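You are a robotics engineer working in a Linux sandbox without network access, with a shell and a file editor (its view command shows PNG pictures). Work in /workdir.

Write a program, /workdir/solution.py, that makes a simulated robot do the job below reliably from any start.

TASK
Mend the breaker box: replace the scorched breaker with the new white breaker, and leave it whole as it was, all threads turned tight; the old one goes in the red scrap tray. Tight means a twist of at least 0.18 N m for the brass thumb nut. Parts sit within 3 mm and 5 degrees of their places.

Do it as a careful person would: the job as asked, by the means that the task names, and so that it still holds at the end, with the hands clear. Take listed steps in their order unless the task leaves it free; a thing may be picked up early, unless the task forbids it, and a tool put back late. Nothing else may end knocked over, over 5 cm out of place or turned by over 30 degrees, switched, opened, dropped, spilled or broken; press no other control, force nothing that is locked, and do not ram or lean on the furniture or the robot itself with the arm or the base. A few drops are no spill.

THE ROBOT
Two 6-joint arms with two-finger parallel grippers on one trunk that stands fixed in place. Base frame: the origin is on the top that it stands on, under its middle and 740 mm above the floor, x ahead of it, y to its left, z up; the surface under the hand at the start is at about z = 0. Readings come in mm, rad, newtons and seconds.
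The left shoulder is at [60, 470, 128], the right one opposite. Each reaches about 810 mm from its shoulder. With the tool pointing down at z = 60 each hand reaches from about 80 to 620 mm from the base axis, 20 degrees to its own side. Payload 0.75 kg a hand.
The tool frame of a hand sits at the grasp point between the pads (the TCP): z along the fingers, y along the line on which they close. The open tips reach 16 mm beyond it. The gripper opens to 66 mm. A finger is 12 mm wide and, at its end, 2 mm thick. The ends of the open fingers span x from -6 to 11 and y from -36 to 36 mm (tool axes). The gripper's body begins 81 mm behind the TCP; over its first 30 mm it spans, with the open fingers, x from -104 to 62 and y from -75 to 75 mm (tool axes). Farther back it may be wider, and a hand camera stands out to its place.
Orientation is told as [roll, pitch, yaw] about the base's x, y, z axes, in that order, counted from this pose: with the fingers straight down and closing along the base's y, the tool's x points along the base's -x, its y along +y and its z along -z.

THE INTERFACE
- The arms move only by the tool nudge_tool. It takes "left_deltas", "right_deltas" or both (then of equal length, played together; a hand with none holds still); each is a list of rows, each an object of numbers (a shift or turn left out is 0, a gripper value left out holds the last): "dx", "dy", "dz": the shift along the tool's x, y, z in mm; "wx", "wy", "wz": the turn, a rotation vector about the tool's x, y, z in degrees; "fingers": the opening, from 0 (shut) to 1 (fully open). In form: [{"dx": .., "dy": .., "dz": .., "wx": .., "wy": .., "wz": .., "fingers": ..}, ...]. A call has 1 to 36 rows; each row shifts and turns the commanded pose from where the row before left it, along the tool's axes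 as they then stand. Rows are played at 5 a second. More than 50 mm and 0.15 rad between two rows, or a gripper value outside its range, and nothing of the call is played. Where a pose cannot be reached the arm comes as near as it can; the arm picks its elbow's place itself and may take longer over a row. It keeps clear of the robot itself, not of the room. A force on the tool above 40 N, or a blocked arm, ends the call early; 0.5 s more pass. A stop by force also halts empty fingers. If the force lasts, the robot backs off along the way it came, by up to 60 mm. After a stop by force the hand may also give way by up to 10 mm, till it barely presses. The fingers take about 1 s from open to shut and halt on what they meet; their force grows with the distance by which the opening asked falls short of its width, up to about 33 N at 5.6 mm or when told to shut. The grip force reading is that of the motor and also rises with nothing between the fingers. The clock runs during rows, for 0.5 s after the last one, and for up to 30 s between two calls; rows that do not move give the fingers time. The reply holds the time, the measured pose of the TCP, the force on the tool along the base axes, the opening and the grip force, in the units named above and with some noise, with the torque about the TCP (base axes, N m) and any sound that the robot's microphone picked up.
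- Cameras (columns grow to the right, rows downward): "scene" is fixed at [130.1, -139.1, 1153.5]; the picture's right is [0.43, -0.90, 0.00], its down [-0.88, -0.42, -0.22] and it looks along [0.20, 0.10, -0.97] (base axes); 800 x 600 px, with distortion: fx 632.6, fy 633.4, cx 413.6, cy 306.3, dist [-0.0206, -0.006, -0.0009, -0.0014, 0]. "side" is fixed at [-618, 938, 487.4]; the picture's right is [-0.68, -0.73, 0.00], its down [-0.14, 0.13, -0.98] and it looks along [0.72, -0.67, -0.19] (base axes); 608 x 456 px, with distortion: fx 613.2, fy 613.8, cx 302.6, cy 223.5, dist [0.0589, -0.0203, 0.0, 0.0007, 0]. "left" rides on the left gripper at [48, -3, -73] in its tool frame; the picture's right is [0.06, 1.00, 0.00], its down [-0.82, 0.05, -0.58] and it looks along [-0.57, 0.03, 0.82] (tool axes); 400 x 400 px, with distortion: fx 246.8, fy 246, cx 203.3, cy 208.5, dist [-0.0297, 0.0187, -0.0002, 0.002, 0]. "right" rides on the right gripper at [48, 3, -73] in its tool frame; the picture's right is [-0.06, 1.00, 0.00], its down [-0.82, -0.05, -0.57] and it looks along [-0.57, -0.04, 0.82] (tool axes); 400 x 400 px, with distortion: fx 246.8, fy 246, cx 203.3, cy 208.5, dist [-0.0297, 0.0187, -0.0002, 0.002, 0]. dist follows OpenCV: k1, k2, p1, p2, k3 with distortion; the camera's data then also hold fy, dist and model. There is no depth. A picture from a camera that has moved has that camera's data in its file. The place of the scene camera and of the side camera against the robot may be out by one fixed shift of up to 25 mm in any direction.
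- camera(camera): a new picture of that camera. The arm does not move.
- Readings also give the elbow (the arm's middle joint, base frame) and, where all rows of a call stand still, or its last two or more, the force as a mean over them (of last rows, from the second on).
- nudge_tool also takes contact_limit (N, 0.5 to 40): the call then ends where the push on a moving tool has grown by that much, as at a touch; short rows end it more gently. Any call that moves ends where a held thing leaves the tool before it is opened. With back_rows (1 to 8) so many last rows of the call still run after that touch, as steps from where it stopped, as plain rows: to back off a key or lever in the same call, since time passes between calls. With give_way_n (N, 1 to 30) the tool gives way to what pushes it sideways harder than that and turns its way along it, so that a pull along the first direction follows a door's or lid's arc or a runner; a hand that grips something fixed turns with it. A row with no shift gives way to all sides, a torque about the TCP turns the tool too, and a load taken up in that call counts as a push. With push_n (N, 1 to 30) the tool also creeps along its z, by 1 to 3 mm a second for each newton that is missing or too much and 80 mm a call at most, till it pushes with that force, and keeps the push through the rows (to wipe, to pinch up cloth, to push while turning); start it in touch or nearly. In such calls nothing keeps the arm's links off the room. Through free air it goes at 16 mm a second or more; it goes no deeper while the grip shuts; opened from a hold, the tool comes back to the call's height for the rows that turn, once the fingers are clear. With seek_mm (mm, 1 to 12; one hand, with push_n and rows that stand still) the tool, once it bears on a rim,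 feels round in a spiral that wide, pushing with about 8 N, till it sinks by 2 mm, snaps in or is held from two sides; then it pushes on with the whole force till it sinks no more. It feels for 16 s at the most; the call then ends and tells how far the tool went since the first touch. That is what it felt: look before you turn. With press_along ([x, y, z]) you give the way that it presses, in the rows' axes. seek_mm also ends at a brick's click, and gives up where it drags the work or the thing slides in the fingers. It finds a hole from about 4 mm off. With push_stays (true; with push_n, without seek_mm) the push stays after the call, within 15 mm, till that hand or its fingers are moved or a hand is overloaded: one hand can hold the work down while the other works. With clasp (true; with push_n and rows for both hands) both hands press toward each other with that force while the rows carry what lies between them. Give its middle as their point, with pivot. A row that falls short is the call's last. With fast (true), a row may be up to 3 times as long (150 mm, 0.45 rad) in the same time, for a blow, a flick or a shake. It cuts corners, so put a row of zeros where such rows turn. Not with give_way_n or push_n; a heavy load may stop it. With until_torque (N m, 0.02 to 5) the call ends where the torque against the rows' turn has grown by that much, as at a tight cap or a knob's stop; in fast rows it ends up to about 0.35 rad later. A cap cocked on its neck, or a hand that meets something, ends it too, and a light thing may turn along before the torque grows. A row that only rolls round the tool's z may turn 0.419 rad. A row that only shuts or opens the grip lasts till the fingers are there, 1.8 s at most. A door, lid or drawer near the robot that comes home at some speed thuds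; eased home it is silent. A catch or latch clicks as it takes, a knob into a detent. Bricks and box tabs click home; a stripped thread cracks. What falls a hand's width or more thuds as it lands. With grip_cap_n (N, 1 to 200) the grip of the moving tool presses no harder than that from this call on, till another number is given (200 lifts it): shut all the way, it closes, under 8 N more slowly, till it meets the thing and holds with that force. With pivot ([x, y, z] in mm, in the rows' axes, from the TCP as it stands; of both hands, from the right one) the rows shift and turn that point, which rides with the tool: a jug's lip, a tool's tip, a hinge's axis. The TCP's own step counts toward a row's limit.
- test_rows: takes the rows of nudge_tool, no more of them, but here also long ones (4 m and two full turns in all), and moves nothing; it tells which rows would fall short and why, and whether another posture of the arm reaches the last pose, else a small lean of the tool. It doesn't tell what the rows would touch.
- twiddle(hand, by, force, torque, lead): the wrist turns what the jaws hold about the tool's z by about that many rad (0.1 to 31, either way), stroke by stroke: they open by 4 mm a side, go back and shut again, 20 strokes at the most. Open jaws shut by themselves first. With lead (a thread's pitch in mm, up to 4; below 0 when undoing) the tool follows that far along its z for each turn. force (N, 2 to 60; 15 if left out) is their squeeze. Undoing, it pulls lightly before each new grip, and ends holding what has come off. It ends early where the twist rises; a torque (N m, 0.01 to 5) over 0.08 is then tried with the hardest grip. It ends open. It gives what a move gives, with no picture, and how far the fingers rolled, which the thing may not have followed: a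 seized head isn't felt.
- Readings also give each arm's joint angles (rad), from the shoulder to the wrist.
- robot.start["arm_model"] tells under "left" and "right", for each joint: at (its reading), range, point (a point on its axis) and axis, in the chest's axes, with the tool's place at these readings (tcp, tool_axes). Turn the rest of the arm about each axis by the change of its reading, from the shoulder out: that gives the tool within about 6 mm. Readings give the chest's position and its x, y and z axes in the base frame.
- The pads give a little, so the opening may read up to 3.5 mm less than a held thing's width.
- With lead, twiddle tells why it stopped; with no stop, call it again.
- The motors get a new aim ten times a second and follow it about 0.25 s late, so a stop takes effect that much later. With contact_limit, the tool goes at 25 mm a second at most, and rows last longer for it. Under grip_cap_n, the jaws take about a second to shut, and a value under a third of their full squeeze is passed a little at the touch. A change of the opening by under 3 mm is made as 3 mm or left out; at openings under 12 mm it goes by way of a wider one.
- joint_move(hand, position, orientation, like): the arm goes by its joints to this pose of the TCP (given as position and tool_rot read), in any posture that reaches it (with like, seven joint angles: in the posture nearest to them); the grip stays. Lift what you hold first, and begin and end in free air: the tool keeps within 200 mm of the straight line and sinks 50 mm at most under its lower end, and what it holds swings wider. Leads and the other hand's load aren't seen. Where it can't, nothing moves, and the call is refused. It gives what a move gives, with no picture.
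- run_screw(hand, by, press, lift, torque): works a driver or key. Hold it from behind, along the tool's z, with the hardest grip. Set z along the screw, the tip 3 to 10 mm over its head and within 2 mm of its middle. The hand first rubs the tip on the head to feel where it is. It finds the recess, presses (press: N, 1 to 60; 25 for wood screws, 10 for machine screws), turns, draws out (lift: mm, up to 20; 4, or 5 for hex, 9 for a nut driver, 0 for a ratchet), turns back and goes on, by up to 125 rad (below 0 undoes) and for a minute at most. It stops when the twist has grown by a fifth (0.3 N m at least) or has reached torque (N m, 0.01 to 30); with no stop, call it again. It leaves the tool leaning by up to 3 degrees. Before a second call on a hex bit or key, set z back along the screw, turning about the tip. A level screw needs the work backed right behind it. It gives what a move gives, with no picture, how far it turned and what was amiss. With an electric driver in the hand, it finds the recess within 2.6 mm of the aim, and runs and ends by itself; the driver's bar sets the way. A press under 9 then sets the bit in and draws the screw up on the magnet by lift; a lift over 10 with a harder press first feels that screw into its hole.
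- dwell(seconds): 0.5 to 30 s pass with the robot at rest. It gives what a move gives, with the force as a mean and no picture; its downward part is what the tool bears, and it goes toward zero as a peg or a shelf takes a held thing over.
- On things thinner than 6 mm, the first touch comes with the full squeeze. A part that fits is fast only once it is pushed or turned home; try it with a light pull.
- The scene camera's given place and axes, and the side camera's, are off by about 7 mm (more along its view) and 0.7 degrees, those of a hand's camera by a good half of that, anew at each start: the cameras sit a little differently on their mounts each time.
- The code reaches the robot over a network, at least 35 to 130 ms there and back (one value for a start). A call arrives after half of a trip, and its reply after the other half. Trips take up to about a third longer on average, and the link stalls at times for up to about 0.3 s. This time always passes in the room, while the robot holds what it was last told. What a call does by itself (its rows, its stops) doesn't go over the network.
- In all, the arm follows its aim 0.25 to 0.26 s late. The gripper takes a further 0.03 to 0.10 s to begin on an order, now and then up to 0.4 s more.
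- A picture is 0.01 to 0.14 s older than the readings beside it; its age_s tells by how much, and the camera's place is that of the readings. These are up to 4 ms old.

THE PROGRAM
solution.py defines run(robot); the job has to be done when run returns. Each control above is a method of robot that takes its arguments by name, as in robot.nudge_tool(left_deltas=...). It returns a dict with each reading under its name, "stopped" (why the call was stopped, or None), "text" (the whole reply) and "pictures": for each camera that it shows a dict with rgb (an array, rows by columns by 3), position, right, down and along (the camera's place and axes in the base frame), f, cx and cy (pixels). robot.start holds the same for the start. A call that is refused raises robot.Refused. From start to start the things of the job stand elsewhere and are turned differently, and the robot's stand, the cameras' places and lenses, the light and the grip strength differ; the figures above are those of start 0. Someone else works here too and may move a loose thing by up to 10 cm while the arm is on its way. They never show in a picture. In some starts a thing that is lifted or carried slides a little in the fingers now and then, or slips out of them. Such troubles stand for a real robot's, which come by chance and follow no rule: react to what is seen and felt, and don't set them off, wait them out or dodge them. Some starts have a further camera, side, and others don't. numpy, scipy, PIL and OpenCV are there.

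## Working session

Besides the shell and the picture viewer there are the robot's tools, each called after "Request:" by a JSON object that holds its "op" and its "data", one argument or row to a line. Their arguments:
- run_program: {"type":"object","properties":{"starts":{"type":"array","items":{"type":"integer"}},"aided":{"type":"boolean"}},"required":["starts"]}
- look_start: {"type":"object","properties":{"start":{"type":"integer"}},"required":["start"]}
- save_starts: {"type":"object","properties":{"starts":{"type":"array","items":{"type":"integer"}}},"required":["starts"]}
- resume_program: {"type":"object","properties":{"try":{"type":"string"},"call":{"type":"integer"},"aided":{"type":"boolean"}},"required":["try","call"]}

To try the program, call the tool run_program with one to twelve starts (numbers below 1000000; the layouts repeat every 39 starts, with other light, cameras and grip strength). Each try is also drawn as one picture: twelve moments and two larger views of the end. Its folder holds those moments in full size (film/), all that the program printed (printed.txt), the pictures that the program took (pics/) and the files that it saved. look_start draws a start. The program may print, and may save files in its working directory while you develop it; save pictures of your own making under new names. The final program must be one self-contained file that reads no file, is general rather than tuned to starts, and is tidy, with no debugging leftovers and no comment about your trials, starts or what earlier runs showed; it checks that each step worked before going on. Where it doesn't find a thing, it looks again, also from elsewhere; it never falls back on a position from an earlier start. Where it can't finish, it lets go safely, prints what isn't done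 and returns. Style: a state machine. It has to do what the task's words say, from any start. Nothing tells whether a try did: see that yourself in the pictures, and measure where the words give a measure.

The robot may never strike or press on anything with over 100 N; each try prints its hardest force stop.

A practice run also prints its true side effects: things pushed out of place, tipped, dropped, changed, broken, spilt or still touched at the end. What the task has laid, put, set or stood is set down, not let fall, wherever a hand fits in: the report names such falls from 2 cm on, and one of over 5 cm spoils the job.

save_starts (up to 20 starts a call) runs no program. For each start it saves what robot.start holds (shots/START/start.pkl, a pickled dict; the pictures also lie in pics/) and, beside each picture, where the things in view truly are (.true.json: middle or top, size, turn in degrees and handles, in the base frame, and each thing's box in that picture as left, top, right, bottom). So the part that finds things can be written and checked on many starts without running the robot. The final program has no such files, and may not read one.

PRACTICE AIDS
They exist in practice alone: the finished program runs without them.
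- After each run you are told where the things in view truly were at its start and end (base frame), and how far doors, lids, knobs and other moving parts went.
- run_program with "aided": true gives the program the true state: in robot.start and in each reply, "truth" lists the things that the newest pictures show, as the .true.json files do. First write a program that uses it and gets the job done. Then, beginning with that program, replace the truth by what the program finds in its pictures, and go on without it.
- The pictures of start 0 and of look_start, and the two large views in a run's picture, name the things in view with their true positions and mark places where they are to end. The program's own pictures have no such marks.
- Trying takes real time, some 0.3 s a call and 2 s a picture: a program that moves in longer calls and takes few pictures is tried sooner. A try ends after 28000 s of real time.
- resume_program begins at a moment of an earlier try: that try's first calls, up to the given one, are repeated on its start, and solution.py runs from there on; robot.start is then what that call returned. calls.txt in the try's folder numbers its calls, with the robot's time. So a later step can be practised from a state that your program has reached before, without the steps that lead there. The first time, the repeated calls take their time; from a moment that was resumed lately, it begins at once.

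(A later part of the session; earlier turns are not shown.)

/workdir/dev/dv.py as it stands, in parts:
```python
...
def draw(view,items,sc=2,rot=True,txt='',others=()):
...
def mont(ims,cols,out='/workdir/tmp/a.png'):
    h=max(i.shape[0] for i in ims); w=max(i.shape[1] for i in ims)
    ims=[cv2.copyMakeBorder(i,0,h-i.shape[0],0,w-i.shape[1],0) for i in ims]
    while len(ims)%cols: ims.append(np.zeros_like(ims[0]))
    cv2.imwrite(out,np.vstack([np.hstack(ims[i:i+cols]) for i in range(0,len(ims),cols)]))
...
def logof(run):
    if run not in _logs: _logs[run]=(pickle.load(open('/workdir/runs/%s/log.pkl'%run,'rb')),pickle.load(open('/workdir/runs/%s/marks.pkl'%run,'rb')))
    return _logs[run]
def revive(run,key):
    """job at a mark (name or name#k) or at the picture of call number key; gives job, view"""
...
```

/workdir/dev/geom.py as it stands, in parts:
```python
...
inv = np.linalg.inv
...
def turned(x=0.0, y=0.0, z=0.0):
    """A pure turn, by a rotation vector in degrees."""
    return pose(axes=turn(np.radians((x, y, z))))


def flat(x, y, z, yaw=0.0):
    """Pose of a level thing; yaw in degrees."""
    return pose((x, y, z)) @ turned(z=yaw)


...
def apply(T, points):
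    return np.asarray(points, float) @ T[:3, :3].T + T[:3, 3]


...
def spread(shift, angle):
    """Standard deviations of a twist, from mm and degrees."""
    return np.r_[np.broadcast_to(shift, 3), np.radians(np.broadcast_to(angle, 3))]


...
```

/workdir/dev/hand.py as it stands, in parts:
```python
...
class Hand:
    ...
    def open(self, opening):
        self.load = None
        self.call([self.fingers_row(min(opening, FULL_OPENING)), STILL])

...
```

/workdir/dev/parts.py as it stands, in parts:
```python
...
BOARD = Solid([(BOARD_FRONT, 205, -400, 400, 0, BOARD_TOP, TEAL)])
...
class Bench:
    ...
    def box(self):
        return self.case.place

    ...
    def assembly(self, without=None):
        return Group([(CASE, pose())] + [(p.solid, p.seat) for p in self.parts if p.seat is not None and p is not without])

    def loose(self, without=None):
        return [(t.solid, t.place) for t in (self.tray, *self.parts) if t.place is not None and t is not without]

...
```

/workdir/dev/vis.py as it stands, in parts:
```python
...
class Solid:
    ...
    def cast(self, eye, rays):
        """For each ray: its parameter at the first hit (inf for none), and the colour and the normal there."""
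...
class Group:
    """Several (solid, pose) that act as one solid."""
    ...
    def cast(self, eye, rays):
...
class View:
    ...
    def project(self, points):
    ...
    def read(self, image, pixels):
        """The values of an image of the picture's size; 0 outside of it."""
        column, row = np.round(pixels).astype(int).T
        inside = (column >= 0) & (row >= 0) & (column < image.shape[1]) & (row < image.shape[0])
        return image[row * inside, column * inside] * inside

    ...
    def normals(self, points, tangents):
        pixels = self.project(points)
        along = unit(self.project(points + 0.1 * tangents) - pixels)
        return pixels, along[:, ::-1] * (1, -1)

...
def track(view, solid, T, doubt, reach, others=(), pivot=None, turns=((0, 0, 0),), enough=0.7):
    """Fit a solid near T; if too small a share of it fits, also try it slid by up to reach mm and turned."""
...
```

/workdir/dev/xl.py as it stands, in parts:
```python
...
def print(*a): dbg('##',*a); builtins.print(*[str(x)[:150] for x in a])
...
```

View /workdir/tmp/a.png

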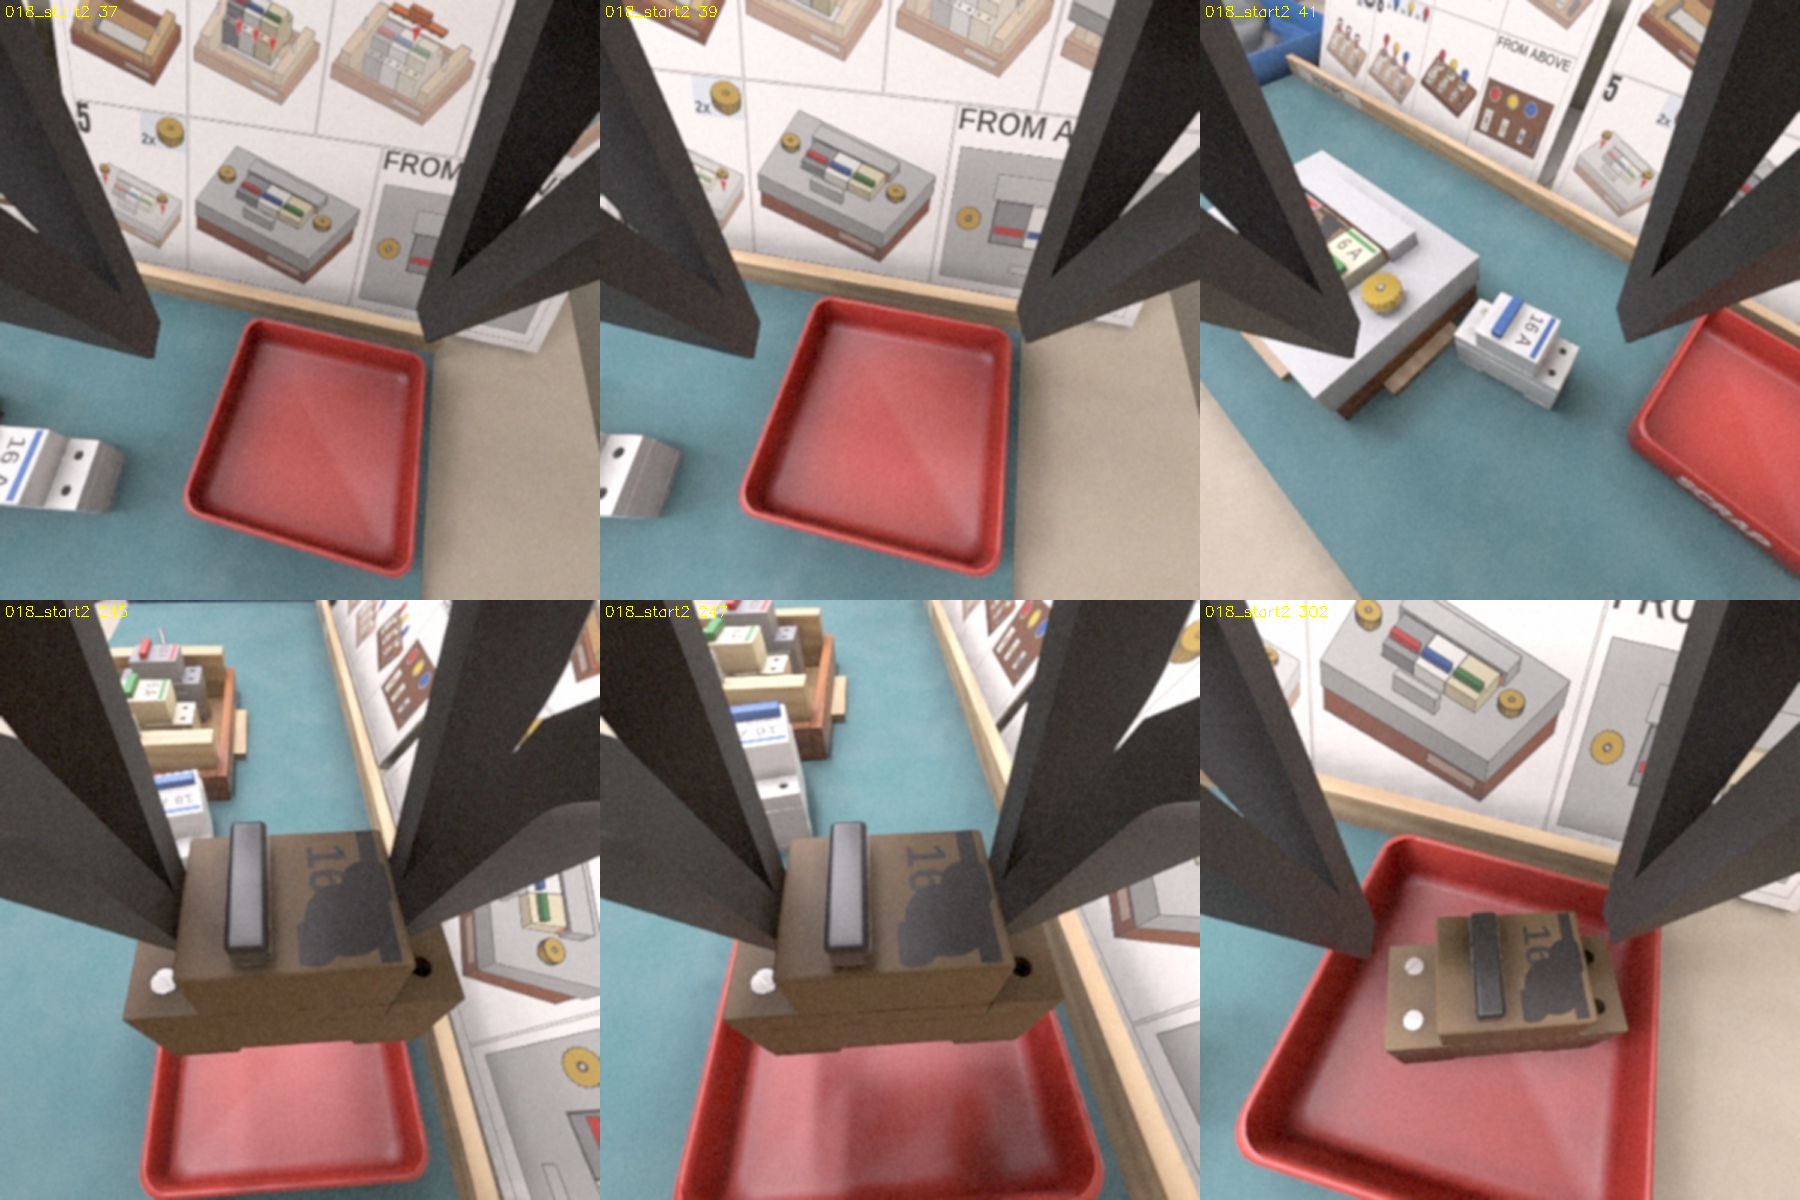

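```bash
cd /workdir && python3 -c "
import json
for t in json.load(open('shots/2/pics/000_scene.true.json'))['things']: print(str(t)[:260])"
cat > tmp/t.py <<'E'
exec(open('/workdir/dev/dv.py').read())
rows=[]
for run in ('018_start2','018_start7','018_start0'):
    log,marks=logof(run)
    for i,l in enumerate(log):
        if 'snap' not in l: continue
        tr=[t for t in l['rep'].get('truth',[]) if t['name']=='red scrap tray' and 'centre' in t]
        if not tr: continue
        j,v=revive(run,i); b=j.bench
        if b.box is None: continue
        f=track(v,b.assembly(),b.box,spread(10,4),45,[(BOARD,b.box),*b.loose(),*j.hand.carried],j.hand.pose,[(0,0,0)])
        if f.share<0.7 or f.count<200: continue
        v.camera=b.box@inv(f.pose)@v.camera
        T=b.box@flat(tr[0]['centre'][0]-318,tr[0]['centre'][1]+45,12)
        out=[]
        for k in range(4):
            R=T@turned(z=90*k); p=apply(R,[(65,y,35) for y in np.linspace(-45,45,19)]); t=np.tile(R[:3,1],(19,1))
            px,n=v.normals(p,t); ok=v.read(v.free,px)>0
            if j.hand.load: ok&=np.isinf(Group(j.hand.carried).cast(v.eye,p-v.eye)[0])
            if ok.sum()<8: out.append(np.nan); continue
            sc=((v.project(p+R[:3,0])-px)*n).sum(1)
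            offs,steps,_=v.steps(px,n*np.sign(sc)[:,None],14)
            red=-(steps[...,0]-steps[...,1]); o=offs[red.argmax(1)]/np.abs(sc)
            out.append(np.median(o[ok]))
        if np.isfinite(out).sum()>=2: print(run,i,f.count,np.array(out),apply(inv(T),v.eye).round())
E
python3 tmp/t.py
```

```text
{'name': 'grey breaker cover', 'centre': [318.0, -45.0, 67.0], 'size': [204.0, 144.0, 48.0], 'yaw': -90.0, 'tilt': 0, 'foot_top_z': [43.0, 91.0], 'box': [426, 297, 613, 501]}
{'name': 'grey main switch', 'centre': [318.0, -9.0, 57.0], 'size': [35.0, 80.0, 73.0], 'yaw': -90.0, 'tilt': 0, 'foot_top_z': [20.0, 93.0], 'box': [522, 395, 572, 443]}
{'name': 'new white breaker', 'centre': [360.0, -208.0, 49.0], 'size': [35.0, 80.0, 73.0], 'yaw': -170.0, 'tilt': 0, 'foot_top_z': [12.0, 85.0], 'box': [377, 294, 444, 356]}
{'name': 'cream lighting breaker', 'centre': [318.0, -81.0, 57.0], 'size': [35.0, 80.0, 73.0], 'yaw': -90.0, 'tilt': 0, 'foot_top_z': [20.0, 93.0], 'box': [482, 351, 530, 398]}
{'name': 'orange busbar', 'centre': [349.0, -45.0, 70.0], 'size': [106.0, 13.0, 28.0], 'yaw': -90.0, 'tilt': 0, 'foot_top_z': [56.0, 84.0]}
{'name': 'brass thumb nut', 'centre': [318.0, 36.0, 81.0], 'size': [26.0, 25.0, 16.0], 'yaw': -90.0, 'tilt': 0, 'foot_top_z': [73.0, 89.0], 'box': [562, 435, 586, 458]}
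{'name': 'brass thumb nut', 'centre': [318.0, -126.0, 81.0], 'size': [26.0, 25.0, 16.0], 'yaw': -90.0, 'tilt': 0, 'foot_top_z': [73.0, 89.0], 'box': [470, 337, 493, 359]}
{'name': 'scorched breaker', 'centre': [318.0, -45.0, 57.0], 'size': [35.0, 80.0, 73.0], 'yaw': -90.0, 'tilt': 0, 'foot_top_z': [20.0, 93.0], 'box': [502, 374, 551, 420]}
{'name': 'red scrap tray inside', 'top': [428.0, -365.0, 16.0], 'size': [120.0, 120.0], 'yaw': -90.0}
{'name': 'wooden breaker case', 'centre': [318.0, -45.0, 51.0], 'size': [200.0, 140.0, 78.0], 'yaw': -90.0, 'tilt': 0, 'foot_top_z': [12.0, 90.0], 'box': [479, 345, 577, 449]}
{'name': 'teal kit board', 'centre': [358.0, -45.0, 19.0], 'size': [800.0, 330.0, 38.0], 'yaw': -90.0, 'tilt': 0, 'foot_top_z': [0.0, 38.0], 'box': [196, 171, 805, 621]}
{'name': 'red scrap tray', 'centre': [428.0, -365.0, 30.0], 'size': [130.0, 130.0, 35.0], 'yaw': -90.0, 'tilt': 0, 'foot_top_z': [12.0, 47.0], 'box': [222, 230, 358, 341]}
{'name': 'fuse board leaflet', 'centre': [636.0, 120.0, 133.0], 'size': [420.0, 193.0, 265.0], 'yaw': -90.0, 'tilt': 0, 'foot_top_z': [0.0, 265.0], 'box': [245, 489, 491, 621]}
{'name': 'breaker box leaflet', 'centre': [636.0, -320.0, 133.0], 'size': [420.0, 193.0, 265.0], 'yaw': -90.0, 'tilt': 0, 'foot_top_z': [0.0, 265.0], 'box': [-5, 244, 361, 618]}
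018_start2 41 242 [-0.8  2.3  4.4  nan] [-167.   93.  275.]
018_start2 47 445 [ nan -1.5  2.5  2.2] [-120.  439.  211.]
018_start2 75 382 [ nan -1.6  3.9  nan] [-112.  446.  186.]
018_start2 79 296 [ nan -1.5  4.1  2.2] [-115.  444.  220.]
018_start2 81 367 [ nan -1.6  4.7  nan] [-116.  445.  184.]
018_start2 96 339 [ nan -3.8  4.4  nan] [-112.  443.  189.]
018_start2 245 704 [-1.2  nan  0.7 -0.5] [  2. -46. 240.]
018_start2 247 487 [-1.8  nan  0.6  nan] [  1. -52. 175.]
018_start2 288 204 [nan 1.6 4.9 nan] [-168.   95.  270.]
018_start2 318 523 [-3.  22.4  9.8 -2.2] [-256.  427.  246.]
018_start2 320 759 [-1.3 39.7  7.2  0. ] [-188.  396.  223.]
018_start2 327 643 [nan 3.3 5.7 nan] [-165.   97.  247.]
018_start2 645 343 [ nan 46.1  4.7  nan] [-117.  445.  187.]
018_start2 681 305 [ nan 45.1  5.1  2.3] [-115.  449.  214.]
018_start2 683 394 [ nan 47.9  5.4  nan] [-114.  449.  183.]
018_start2 747 259 [ nan 47.6  6.9  nan] [-114.  447.  181.]
018_start2 753 299 [ nan 45.5  6.5  4.6] [-115.  448.  212.]
018_start2 755 377 [ nan 47.8  6.8  nan] [-115.  447.  178.]
018_start2 784 306 [ nan 45.   4.7  0. ] [-114.  448.  210.]
018_start2 786 368 [ nan 48.   4.9  nan] [-118.  446.  179.]
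018_start2 807 321 [-2.1 45.9  4.1  0. ] [-116.  454.  219.]
018_start2 834 316 [ nan 42.3 -0.8  nan] [-112.  451.  207.]
018_start2 836 377 [ nan 24.4  0.   nan] [-119.  446.  182.]
018_start2 856 326 [ nan 45.7 -1.7 -4.5] [-113.  452.  220.]
018_start2 881 316 [ nan 45.3 -0.8  nan] [-114.  452.  204.]
018_start2 883 397 [ nan 48.7 -0.8 -7.6] [-119.  447.  186.]
018_start2 906 301 [ nan 38.4 -0.8  nan] [-112.  451.  204.]
018_start2 908 413 [ nan 49.2  0.  -5.1] [-120.  448.  187.]
018_start2 930 339 [ 3.8 45.9 -0.9 -4.6] [-113.  448.  227.]
018_start2 948 321 [ 4.2 45.9 -1.7 -6.8] [-110.  451.  225.]
018_start2 973 325 [ 5.3 46.  -1.7 -2.3] [-111.  450.  226.]
018_start2 996 323 [ 4.2 45.9 -1.7 -4.5] [-112.  452.  220.]
018_start2 1022 310 [ nan 45.3 -1.2  nan] [-114.  451.  203.]
018_start2 1024 290 [ nan 48.8 -0.8 -2.5] [-116.  447.  192.]
018_start2 1042 299 [ nan 44.5  9.8  4.4] [-106.  449.  227.]
018_start2 1064 323 [-3.1 45.1  5.7  2.2] [-113.  448.  220.]
018_start2 1066 342 [ nan 20.6  5.5  nan] [-122.  451.  174.]
018_start2 1082 321 [-3.2 45.   6.6  2.2] [-113.  447.  223.]
018_start7 43 312 [nan 0.  2.5 0. ] [-105.  444.  211.]
018_start7 81 394 [nan 0.  3.1 nan] [-118.  450.  189.]
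018_start7 85 292 [-1.   0.   3.3  0. ] [-117.  446.  225.]
018_start7 87 392 [ nan -1.6  3.1  nan] [-119.  447.  187.]
018_start7 99 334 [ nan -1.6  3.3  nan] [-116.  447.  197.]
018_start7 243 745 [-1.   nan  0.4  nan] [ -7. -44. 250.]
018_start7 245 553 [0.6 nan 0.  nan] [ 12. -52. 180.]
018_start7 251 555 [-0.6  0.5  0.   nan] [ 14. -43. 172.]
018_start7 266 286 [ nan 33.   2.9  6.9] [-107.  366.  231.]
018_start7 268 293 [ nan 28.9  2.4 -6.7] [-107.  358.  237.]
018_start7 270 298 [ nan 30.1  2.9 -6.7] [-109.  358.  235.]
018_start7 272 293 [ nan 32.5  2.3  0. ] [-108.  359.  228.]
018_start7 274 282 [ nan 22.2  2.1  3.5] [-108.  360.  219.]
018_start7 297 550 [ nan 13.3  2.9  nan] [-107.  362.  152.]
018_start7 501 421 [-1.5 56.6  7.3 -2.6] [-260.  535.  262.]
018_start7 503 826 [ 1.2 41.5  nan  nan] [-150.  425.  237.]
018_start7 529 479 [ 0.  55.6  6.3  nan] [-261.  536.  262.]
018_start7 531 421 [ 1.2 41.4  nan 22.6] [-148.  426.  238.]
018_start7 557 495 [-1.6 55.8  7.2  nan] [-262.  535.  260.]
018_start7 559 508 [ 1.2 41.   3.7 -2. ] [-176.  413.  239.]
018_start7 573 500 [ 0.  57.1  6.4 -2.6] [-260.  537.  261.]
018_start7 599 530 [ 0.  56.8  7.4 -2.5] [-262.  538.  264.]
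018_start7 601 518 [ 1.3 40.8  3.7 -2. ] [-173.  411.  237.]
018_start7 627 507 [ 0.  57.   6.4 -2.5] [-261.  538.  263.]
018_start7 629 512 [ 1.2 40.7  3.9  0. ] [-176.  410.  237.]
018_start7 655 531 [ 0.  56.7  6.3 -2.5] [-263.  537.  264.]
018_start7 657 487 [ 1.2 41.5  2.6  2. ] [-148.  425.  238.]
018_start7 683 507 [ 0.  56.7  6.3 -5.1] [-264.  536.  265.]
018_start7 685 529 [ 0.  40.8  4.4 -2. ] [-176.  412.  240.]
018_start7 711 502 [ 0.  57.1  6.5 -3.8] [-265.  538.  265.]
018_start7 713 522 [ 1.3 40.7  3.7 -2. ] [-174.  412.  238.]
018_start7 727 528 [ 0.  57.6  7.4  0. ] [-264.  537.  265.]
018_start7 729 527 [ 1.2 40.6  3.7 -1.9] [-175.  411.  238.]
018_start7 743 511 [ 0.  57.8  6.4  0. ] [-259.  539.  266.]
018_start7 745 469 [ 1.2 41.1  2.7 -2. ] [-150.  424.  239.]
018_start7 771 500 [ 0.  57.4  6.5 -3.8] [-264.  538.  263.]
018_start7 797 507 [ 0.  57.5  6.5 -2.6] [-261.  539.  266.]
018_start7 799 490 [ 1.2 41.5  2.7  2. ] [-148.  426.  238.]
018_start7 825 530 [ 0.  57.7  6.4 -2.6] [-262.  541.  266.]
018_start7 827 502 [ 1.3 40.7  4.4  0. ] [-177.  410.  236.]
018_start7 853 515 [ 0.  57.7  6.4 -2.6] [-262.  540.  267.]
018_start7 881 514 [ 0.  57.9  6.4  0. ] [-263.  541.  268.]
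018_start7 883 505 [ 1.2 40.8  4.5  0. ] [-179.  410.  237.]
018_start0 48 276 [nan 0.  3.9 nan] [-118.  440.  204.]
018_start0 79 338 [ nan -1.6  3.9  nan] [-114.  447.  185.]
018_start0 83 296 [nan 0.  4.2 2.2] [-116.  448.  216.]
018_start0 85 361 [nan 0.  4.1 nan] [-114.  444.  185.]
018_start0 95 302 [ nan -1.6  4.2  nan] [-115.  447.  193.]
```

```bash
cd /workdir && grep -n "screw_down\|tighten" runs/018_start2/dbg.txt | head -30; awk '/== screw_down:left/{f=1} f' runs/018_start2/dbg.txt | cut -c1-150 | head -120
```

```text
371:== screw_down:right 562 t 842.8 shift [-0.8 -1.4 -1.3] [-1.3 -1.1 -2.2]
404:== tighten:right 619 t 953.2 shift [-2.3 -1.6 -1.5] [-2.  -1.1 -2. ]
442:== screw_down:left 678 t 1016.6 shift [ 0.1 -0.4 -1.5] [ 2.5 -2.9 -1.8]
470:== tighten:left 723 t 1105.7 shift [ 1.3 -0.4 -2. ] [ 2.8 -3.3 -2.8]
478:== screw_down:left 750 t 1139.3 shift [ 1.4 -0.3 -2.1] [ 2.5 -2.8 -2.6]
493:== tighten:left 774 t 1186.8 shift [-0.9  0.9 -2. ] [ 2.3 -3.2 -2.2]
500:== screw_down:left 781 t 1194.2 shift [-0.9  0.8 -2. ] [ 2.2 -3.1 -2.2]
509:== tighten:left 796 t 1213.6 shift [-1.8  0.8 -1.9] [ 2.5 -3.2 -1.8]
516:== screw_down:left 804 t 1222.1 shift [-1.8  0.8 -2. ] [ 2.4 -3.1 -1.9]
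525:== tighten:left 823 t 1246.4 shift [-4.6  3.7 -2.3] [ 2.5 -3.2 -0.9]
532:== screw_down:left 831 t 1254.7 shift [-4.6  3.5 -2.1] [ 2.4 -3.1 -1.1]
541:== tighten:left 846 t 1275.2 shift [-5.1  3.5 -2. ] [ 2.5 -3.1 -0.7]
548:== screw_down:left 853 t 1282.9 shift [-5.2  3.2 -2.2] [ 2.3 -3.1 -0.8]
557:== tighten:left 870 t 1304.6 shift [-5.   3.9 -2.1] [ 2.3 -3.2 -0.7]
564:== screw_down:left 878 t 1312.8 shift [-5.4  3.4 -2. ] [ 2.5 -3.  -0.8]
574:== tighten:left 896 t 1335.7 shift [-5.9  4.3 -2.5] [ 2.6 -3.2 -0.7]
581:== screw_down:left 903 t 1343.1 shift [-5.8  4.2 -2.1] [ 2.4 -3.1 -0.8]
590:== tighten:left 918 t 1363.0 shift [-6.1  4.6 -2.1] [ 2.3 -3.2 -0.7]
597:== screw_down:left 927 t 1371.9 shift [-6.2  4.4 -2.2] [ 2.5 -3.1 -0.7]
606:== screw_down:left 945 t 1392.7 shift [-6.3  4.4 -2.1] [ 2.6 -2.9 -0.6]
616:== screw_down:left 970 t 1422.3 shift [-6.3  4.2 -2.1] [ 2.6 -2.9 -0.6]
627:== screw_down:left 993 t 1450.8 shift [-6.4  4.1 -2.1] [ 2.6 -3.  -0.7]
636:== tighten:left 1011 t 1477.3 shift [-6.1  4.5 -2.2] [ 2.4 -3.1 -0.7]
643:== screw_down:left 1019 t 1486.3 shift [-6.3  4.5 -2.6] [ 2.4 -3.3 -0.8]
653:== screw_down:left 1039 t 1508.1 shift [-5.9  4.6 -2.6] [ 2.4 -2.9 -0.3]
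663:== screw_down:left 1061 t 1535.1 shift [-2.7  2.6 -2.5] [ 2.5 -3.  -2.7]
672:== screw_down:left 1079 t 1559.0 shift [-3.6  2.  -3.1] [ 2.2 -2.9 -1.8]
681:== tighten:left 1092 t 1582.0 shift [-5.2  3.8 -2.1] [ 2.4 -3.2 -2.1]
== screw_down:left 678 t 1016.6 shift [ 0.1 -0.4 -1.5] [ 2.5 -2.9 -1.8]
   681 box 0.83 305 [-0.5 -0.3 -0.7 -0.   0.  -0. ] 0.2s
   683 box 0.75 380 [-0.1  0.1  0.2 -0.1 -0.  -0.4] 0.2s
   683 left thumb nut 0.61 49 [ 0.  -0.1  0.1 -0.  -0.   0. ] 0.1s
   settle 6 [-0.3  1.2 -0.  -0.4 -0.4 -0. ]
   stroke (-162, 324, 22) wrist 162 h 4.9 tq 0.02 w 25.3
   695 box 0.67 246 [ 0.6 -0.6 -0.2 -0.6 -0.1 -0.3] 0.1s
   695 left thumb nut 0.62 50 [-0.1 -0.   0.1 -0.   0.   0. ] 0.0s
   stroke (-162, 324, 22) wrist 162 h 4.1 tq 0.03 w 24.1
   699 box 0.68 245 [-1.4  0.7  0.   0.1 -0.2 -0.4] 0.2s
   699 left thumb nut 0.64 51 [ 0.  -0.1  0.2  0.   0.  -0. ] 0.1s
   stroke (-162, 324, 22) wrist 162 h 3.3 tq 0.07 w 24.1
   705 box 0.67 233 [ 0.2  0.1  0.1  0.   0.  -0. ] 0.2s
   705 left thumb nut 0.58 46 [-0.1 -0.   0.1 -0.  -0.   0. ] 0.2s
   stroke (-162, 324, 22) wrist 162 h 2.5 tq 0.04 w 24.1
   709 box 0.71 249 [-0.   0.  -0.1  0.2 -0.1  0. ] 0.2s
   709 left thumb nut 0.60 48 [-0.1  0.1 -0.1 -0.   0.   0. ] 0.2s
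   stroke (-162, 324, 22) wrist 161 h 1.5 tq 0.00 w 24.1
   714 box 0.68 232 [ 0.1  0.2 -0.1  0.1 -0.1 -0.1] 0.2s
   714 left thumb nut 0.57 46 [ 0.1 -0.1  0.3  0.   0.  -0. ] 0.1s
   stroke (-162, 190, 200.0) wrist 28 h 1.3 tq -0.01 w 24.1
   718 box 0.81 353 [ 0.6 -0.1  0.2 -0.5 -0.3  0. ] 0.2s
   718 left thumb nut 0.62 49 [ 0.1 -0.1 -0.  -0.  -0.   0. ] 0.0s
   ! 721 {'stopped': 'stopped in row 12 (left hand): the torque grew by the amount asked; the commanded pose is now the measured one', 'stopped in row
   stroke (-162, 190, 200.0) wrist -113 h 1.1 tq -0.03 w 24.5
   723 box 0.74 238 [ 0.1  0.3  0.2 -0.2  0.5  0.2] 0.2s
   723 left thumb nut 0.55 44 [ 0.1 -0.1 -0.3 -0.   0.  -0. ] 0.2s
   true [([317.0, 37.0, 82.0], -62.0, 0), ([319.0, -125.0, 81.0], -96.0, 0)]
== tighten:left 723 t 1105.7 shift [ 1.3 -0.4 -2. ] [ 2.8 -3.3 -2.8]
   725 box 0.76 292 [-0.3 -0.1 -0.3 -0.6  0.2 -0.2] 0.2s
   747 box 0.75 251 [ 0.1 -0.3  0.1 -0.2 -0.2  0.3] 0.1s
   747 left thumb nut 0.68 54 [ 0.  -0.   0.1 -0.  -0.  -0. ] 0.0s
## Trouble: the left thumb nut is not tight.
   true [([317.0, 37.0, 82.0], -107.0, 0), ([319.0, -125.0, 81.0], -96.0, 0)]
== recover:left 747 t 1135.0 shift [ 1.4 -0.3 -2.1] [ 2.5 -2.8 -2.6]
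   true [([317.0, 37.0, 82.0], -107.0, 0), ([319.0, -125.0, 81.0], -96.0, 0)]
== screw_down:left 750 t 1139.3 shift [ 1.4 -0.3 -2.1] [ 2.5 -2.8 -2.6]
   753 box 0.82 299 [ 0.2 -0.4 -0.2  0.   0.1  0.4] 0.1s
   755 box 0.76 375 [-0.1  0.5  0.3  0.1 -0.1 -0.4] 0.2s
   755 left thumb nut 0.61 49 [ 0.  -0.1 -0.1 -0.  -0.   0. ] 0.0s
   stroke (-162, 190, 200.0) wrist 28 h 0.2 tq 0.05 w 24.1
   761 box 0.82 364 [ 0.3  0.3  0.1 -0.1 -0.  -0.3] 0.2s
   761 left thumb nut 0.63 50 [-0.  -0.1  0.2  0.   0.   0. ] 0.1s
   stroke (-162, 190, 200.0) wrist 24 h 0.0 tq 0.59 w 23.8
   766 box 0.81 375 [-0.7  1.6 -0.1  0.1 -0.1  0.7] 0.2s
   766 left thumb nut 0.59 47 [ 0.  -0.   0.1  0.   0.   0. ] 0.2s
   ! 772 {'stopped': 'stopped in row 21 (left hand): the held thing left the tool; the commanded pose is now the measured one', 'stopped in row 21 (le
   stroke (-162, 190, 200.0) wrist -55 h 0.0 tq -0.01 w 0.2
   774 box 0.80 248 [-0.3 -0.9 -0.  -0.3  0.3  0.1] 0.2s
   774 left thumb nut 0.77 61 [ 0.  -0.1 -0.1  0.   0.   0. ] 0.1s
   true [([319.0, 36.0, 81.0], -71.0, 0), ([319.0, -126.0, 81.0], -97.0, 0)]
== tighten:left 774 t 1186.8 shift [-0.9  0.9 -2. ] [ 2.3 -3.2 -2.2]
   776 box 0.87 198 [-0.   0.1 -0.  -0.1 -0.1 -0. ] 0.2s
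   ! 778 {'stopped': 'stopped in row 1 (left hand): the force on the tool passed its limit at 43 N (the readings are from after the stop); the command
## Trouble: the left hand was stopped: stopped in row 1 (left hand): the force on the tool passed its limit at 43 N (the readings are from after the s
   true [([320.0, 35.0, 81.0], -70.0, 0), ([320.0, -127.0, 81.0], -97.0, 0)]
== recover:left 778 t 1190.1 shift [-0.9  0.8 -2. ] [ 2.2 -3.1 -2.2]
   true [([320.0, 35.0, 81.0], -70.0, 0), ([320.0, -127.0, 81.0], -97.0, 0)]
== screw_down:left 781 t 1194.2 shift [-0.9  0.8 -2. ] [ 2.2 -3.1 -2.2]
   784 box 0.82 306 [-0.9 -0.  -0.  -0.2 -0.2  0.8] 0.1s
   786 box 0.74 367 [-0.1  0.4 -0.1  0.1 -0.  -0.5] 0.2s
   786 left thumb nut 0.59 47 [ 0.  -0.1 -0.  -0.  -0.   0. ] 0.1s
   ! 794 {'stopped': 'stopped in row 19 (left hand): the held thing left the tool; the commanded pose is now the measured one', 'stopped in row 19 (le
   stroke (-162, 190, 200.0) wrist -70 h 0.0 tq 0.02 w 0.2
   796 box 0.69 206 [-0.6  0.9  0.3 -0.   0.3  0.1] 0.2s
   796 left thumb nut 0.66 52 [ 0.1 -0.  -0.2  0.   0.   0. ] 0.1s
   true [([320.0, 36.0, 81.0], -72.0, 0), ([319.0, -126.0, 81.0], -97.0, 0)]
== tighten:left 796 t 1213.6 shift [-1.8  0.8 -1.9] [ 2.5 -3.2 -1.8]
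   798 box 0.84 169 [-0.   0.1 -0.1 -0.1 -0.  -0.1] 0.1s
   ! 801 {'stopped': 'stopped in row 1 (left hand): the force on the tool passed its limit at 50 N (the readings are from after the stop); the command
## Trouble: the left hand was stopped: stopped in row 1 (left hand): the force on the tool passed its limit at 50 N (the readings are from after the s
   true [([322.0, 33.0, 81.0], -72.0, 0), ([321.0, -129.0, 81.0], -97.0, 0)]
== recover:left 801 t 1218.0 shift [-1.8  0.8 -2. ] [ 2.4 -3.1 -1.9]
   true [([322.0, 33.0, 81.0], -72.0, 0), ([321.0, -129.0, 81.0], -97.0, 0)]
== screw_down:left 804 t 1222.1 shift [-1.8  0.8 -2. ] [ 2.4 -3.1 -1.9]
   807 box 0.84 321 [-2.5  1.3 -0.2 -0.3 -0.1  0.9] 0.1s
   809 box 0.77 374 [ 0.2  0.9 -0.   0.1 -0.1 -0.6] 0.2s
   809 left thumb nut 0.51 41 [-0.  -0.   0.2 -0.  -0.  -0. ] 0.2s
   ! 821 {'stopped': 'stopped in row 20 (left hand): the held thing left the tool; the commanded pose is now the measured one', 'stopped in row 20 (le
   stroke (-162, 190, 200.0) wrist -66 h 0.0 tq 0.04 w 0.2
   823 box 0.71 213 [-0.4 -0.6 -0.2 -0.1  0.3  0.7] 0.2s
   823 left thumb nut 0.66 52 [-0.  -0.1 -0.1  0.   0.  -0. ] 0.0s
   true [([323.0, 33.0, 81.0], -73.0, 0), ([320.0, -129.0, 81.0], -98.0, 0)]
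== tighten:left 823 t 1246.4 shift [-4.6  3.7 -2.3] [ 2.5 -3.2 -0.9]
   825 box 0.79 158 [ 0.1  0.1  0.3 -0.2 -0.  -0.2] 0.2s
   ! 828 {'stopped': 'stopped in row 1 (left hand): the force on the tool passed its limit at 50 N (the readings are from after the stop); the command
## Trouble: the left hand was stopped: stopped in row 1 (left hand): the force on the tool passed its limit at 50 N (the readings are from after the s
   true [([323.0, 33.0, 81.0], -73.0, 0), ([320.0, -129.0, 81.0], -98.0, 0)]
== recover:left 828 t 1250.3 shift [-4.6  3.5 -2.1] [ 2.4 -3.1 -1.1]
   true [([323.0, 33.0, 81.0], -73.0, 0), ([320.0, -129.0, 81.0], -98.0, 0)]
== screw_down:left 831 t 1254.7 shift [-4.6  3.5 -2.1] [ 2.4 -3.1 -1.1]
   834 box 0.82 316 [-0.3  0.1 -0.3 -0.2 -0.   0.8] 0.2s
   836 box 0.78 380 [ 0.1 -0.   0.2 -0.1 -0.1 -0.3] 0.2s
   836 left thumb nut 0.65 52 [ 0.1 -0.3 -0.4  0.   0.   0. ] 0.1s
   ! 844 {'stopped': 'stopped in row 20 (left hand): the held thing left the tool; the commanded pose is now the measured one', 'stopped in row 20 (le
   stroke (-162, 190, 200.0) wrist -61 h 0.0 tq -0.04 w 0.2
   846 box 0.74 228 [-0.5  0.1  0.2  0.   0.3 -0. ] 0.2s
   846 left thumb nut 0.74 59 [ 0.1 -0.  -0.2 -0.   0.   0. ] 0.1s
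   true [([323.0, 33.0, 81.0], -74.0, 0), ([319.0, -129.0, 81.0], -98.0, 0)]
== tighten:left 846 t 1275.2 shift [-5.1  3.5 -2. ] [ 2.5 -3.1 -0.7]
   848 box 0.85 165 [ 0.2  0.3 -0.2 -0.1  0.1 -0.1] 0.1s
   ! 850 {'stopped': 'stopped in row 1 (left hand): the force on the tool passed its limit at 47 N (the readings are from after the stop); the command
## Trouble: the left hand was stopped: stopped in row 1 (left hand): the force on the tool passed its limit at 47 N (the readings are from after the s
   true [([324.0, 33.0, 81.0], -74.0, 0), ([320.0, -129.0, 81.0], -98.0, 0)]
== recover:left 850 t 1278.6 shift [-5.2  3.2 -2.2] [ 2.3 -3.1 -0.8]
   true [([324.0, 33.0, 81.0], -74.0, 0), ([320.0, -129.0, 81.0], -98.0, 0)]
== screw_down:left 853 t 1282.9 shift [-5.2  3.2 -2.2] [ 2.3 -3.1 -0.8]
   856 box 0.84 326 [-0.2 -0.7  0.4 -0.3 -0.2  0.8] 0.2s
   858 box 0.80 370 [-0.2  0.8 -0.5  0.1 -0.  -0.7] 0.2s
   858 left thumb nut 0.53 40 [-0.  -0.2 -0.2  0.   0.   0. ] 0.2s
   ! 868 {'stopped': 'stopped in row 20 (left hand): the held thing left the tool; the commanded pose is now the measured one', 'stopped in row 20 (le
   stroke (-162, 190, 200.0) wrist -60 h 0.0 tq 0.01 w 0.2
   870 box 0.75 205 [ 0.3 -0.3  0.2 -0.2  0.3 -0.1] 0.2s
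   870 left thumb nut 0.72 57 [ 0.  -0.  -0.1 -0.   0.   0. ] 0.1s
   true [([324.0, 33.0, 81.0], -75.0, 0), ([320.0, -129.0, 81.0], -98.0, 0)]
== tighten:left 870 t 1304.6 shift [-5.   3.9 -2.1] [ 2.3 -3.2 -0.7]
   872 box 0.83 191 [ 0.1  0.6  0.2  0.  -0.2 -0. ] 0.2s
   ! 875 {'stopped': 'stopped in row 1 (left hand): the force on the tool passed its limit at 49 N (the readings are from after the stop); the command
## Trouble: the left hand was stopped: stopped in row 1 (left hand): the force on the tool passed its limit at 49 N (the readings are from after the s
   true [([324.0, 32.0, 81.0], -75.0, 0), ([320.0, -130.0, 81.0], -98.0, 0)]
```

```bash
cd /workdir && grep -n "busbar" runs/018_start7/dbg.txt | cut -c1-140 | head -50; cat > tmp/t.py <<'E'
exec(open('/workdir/dev/dv.py').read())
log,marks=logof('018_start7')
print([(m[0],m[1]) for m in marks][:40])
E
python3 tmp/t.py
```

```text
97:== take:busbar 201 t 330.5 shift [-0.8  1.5  0.8] [3.  0.  0.9]
102:== lift:busbar 213 t 346.2 shift [ 1.7  0.2 -0.3] [ 2.7 -0.4  0.6]
104:   216 busbar 0.63 77 [ 1.3  0.1 -0.1 -0.5 -2.  -0.2] 0.0s
107:== park:busbar 216 t 349.4 shift [ 1.5  0.4 -0.3] [ 2.7 -0.4  0.9]
109:   218 busbar 0.64 79 [ 0.1  0.1 -0.2  0.  -0.5  0. ] 0.0s
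111:   220 busbar 0.59 73 [-0.2  0.1  0.1  0.1  0.5  0. ] 0.1s
115:   228 busbar 0.83 125 [ 3.   0.7 -2.  -0.2 -7.  -1.1] 0.4s
171:== take:busbar 297 t 445.4 shift [ 1.9  1.7 -0.1] [ 2.7 -0.5  0.6]
174:   301 busbar 0.56 88 [ 1.6  1.2 -2.1 -0.1 -3.   0.1] 0.3s
176:   303 busbar 0.55 92 [-1.3  0.3  0.3  1.3  5.2  0.4] 0.3s
178:   307 busbar 0.56 80 [-1.2  0.3  0.4  0.9  2.7  0.5] 0.2s
180:== lift:busbar 321 t 471.9 shift [ 0.   4.  -0.6] [2.6 1.  0.8]
181:   323 busbar 0.59 71 [ 0.8  0.1  0.5 -0.5 -0.3  0.5] 0.0s
184:== insert:busbar 323 t 473.9 shift [ 0.   4.  -0.6] [2.6 1.  0.8]
185:   325 busbar 0.64 78 [  4.7   0.2   0.1  -0.8 -13.7  -0.6] 0.3s
187:   327 busbar 0.71 86 [ 0.5 -0.  -0.9  0.1 -0.3  0.1] 0.0s
189:   330 busbar 0.69 83 [ 0.4 -0.1 -1.2  0.5 -0.3  0.2] 0.0s
191:   334 busbar 0.74 89 [ 0.6 -0.1 -1.2  0.6 -0.4  0.2] 0.0s
193:   339 busbar 0.73 88 [ 0.6 -0.1 -1.4  0.7 -0.6  0.2] 0.0s
199:## Trouble: the busbar does not go into its place.
201:== recover:busbar 356 t 518.4 shift [ 3.1  0.8 -0.4] [ 3.1 -0.7  0.1]
203:== insert:busbar 358 t 521.4 shift [ 3.1  0.8 -0.4] [ 3.1 -0.7  0.1]
204:   360 busbar 0.70 84 [ 0.2  0.  -0.7 -0.3  0.1 -0. ] 0.1s
206:   362 busbar 0.74 89 [ 0.3  0.1 -0.6 -0.6 -0.3  0. ] 0.0s
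208:   367 busbar 0.74 89 [ 0.1 -0.  -0.2  0.2  0.2 -0.2] 0.0s
210:   373 busbar 0.71 86 [ 0.1  0.  -0.1  0.  -0.2  0. ] 0.0s
213:   381 busbar 0.70 85 [ 0.   0.  -0.  -0.1 -0.1 -0. ] 0.0s
219:## Trouble: the busbar does not go into its place.
221:== recover:busbar 395 t 566.2 shift [ 3.1  0.9 -0.8] [ 3.2 -0.5  0.1]
223:== insert:busbar 397 t 569.2 shift [ 3.1  0.9 -0.8] [ 3.2 -0.5  0.1]
224:   399 busbar 0.59 71 [-0.2  0.   0.6 -0.2  1.3 -0.2] 0.0s
226:   401 busbar 0.52 63 [-0.1 -0.1  0.2  0.3  0.1  0.5] 0.0s
229:   408 busbar 0.70 85 [ 0.3  0.  -0.6 -0.  -1.  -0.2] 0.0s
232:   415 busbar 0.74 89 [ 0.1  0.  -0.2 -0.1 -0.4  0. ] 0.0s
235:   429 busbar 0.75 91 [-0. -0. -0.  0.  0.  0.] 0.0s
242:## Trouble: the busbar does not go into its place.
244:== recover:busbar 446 t 623.2 shift [ 3.   0.6 -0.8] [ 3.2 -0.5  0.1]
246:== insert:busbar 448 t 626.3 shift [ 3.   0.6 -0.8] [ 3.2 -0.5  0.1]
247:   450 busbar 0.68 82 [-0.2 -0.   0.3 -0.1  0.6  0.1] 0.0s
249:   452 busbar 0.68 82 [ 0.2  0.  -0.2  0.1 -0.5 -0. ] 0.1s
251:   456 busbar 0.71 86 [-0.   0.  -0.  -0.   0.2 -0.1] 0.0s
254:   464 busbar 0.71 86 [-0.  0. -0. -0.  0.  0.] 0.0s
256:   469 busbar 0.69 84 [ 0.1  0.  -0.1 -0.  -0.4  0. ] 0.0s
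263:== press_home:busbar 480 t 668.0 shift [ 3.3  0.9 -0.6] [ 3.1 -0.6  0.1]
265:   482 busbar 0.62 74 [ 1.  -0.  -0.2  0.3 -2.9 -0.1] 0.1s
268:   484 busbar 0.51 39 [ 0.1 -0.1 -0.   0.4 -0.5  0.1] 0.0s
272:   487 busbar 0.36 49 [-6.   1.  -0.3  2.6  5.7 -1. ] 0.2s
273:## Trouble: the busbar is not where it was.
275:== recover:busbar 487 t 676.1 shift [ 3.5  0.4 -0.6] [ 3.3 -0.8  0.1]
277:== search:busbar 490 t 680.7 shift [ 3.5  0.4 -0.6] [ 3.3 -0.8  0.1]
[('prepare:', 0), ('find_box:', 21), ('search:new', 27), ('search:scrap', 33), ('unscrew:left', 39), ('take:left', 81), ('lift:left', 96), ('park:left', 99), ('unscrew:right', 109), ('take:right', 148), ('lift:right', 161), ('park:right', 164), ('take:cover', 175), ('lift:cover', 188), ('park:cover', 191), ('take:busbar', 201), ('lift:busbar', 213), ('park:busbar', 216), ('take:scorched', 228), ('lift:scorched', 238), ('scrap:scorched', 241), ('take:new', 251), ('lift:new', 262), ('insert:new', 264), ('press_home:new', 292), ('take:busbar', 297), ('lift:busbar', 321), ('insert:busbar', 323), ('recover:busbar', 356), ('insert:busbar', 358), ('recover:busbar', 395), ('insert:busbar', 397), ('recover:busbar', 446), ('insert:busbar', 448), ('press_home:busbar', 480), ('recover:busbar', 487), ('search:busbar', 490), ('recover:busbar', 515), ('search:busbar', 517), ('recover:busbar', 543)]
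```

```bash
cd /workdir && cat > tmp/t.py <<'E'
exec(open('/workdir/dev/dv.py').read())
def crop(run,k):
    j,v=revive(run,k); im=draw(v,[],3,txt=''); return cv2.putText(im[330:930,250:950].copy(),str(k),(5,20),0,.7,(0,255,255),2)
mont([crop('018_start7',k) for k in (216,228,301,303,307,339)],3)
E
python3 tmp/t.py
```

```text
(no output)
```

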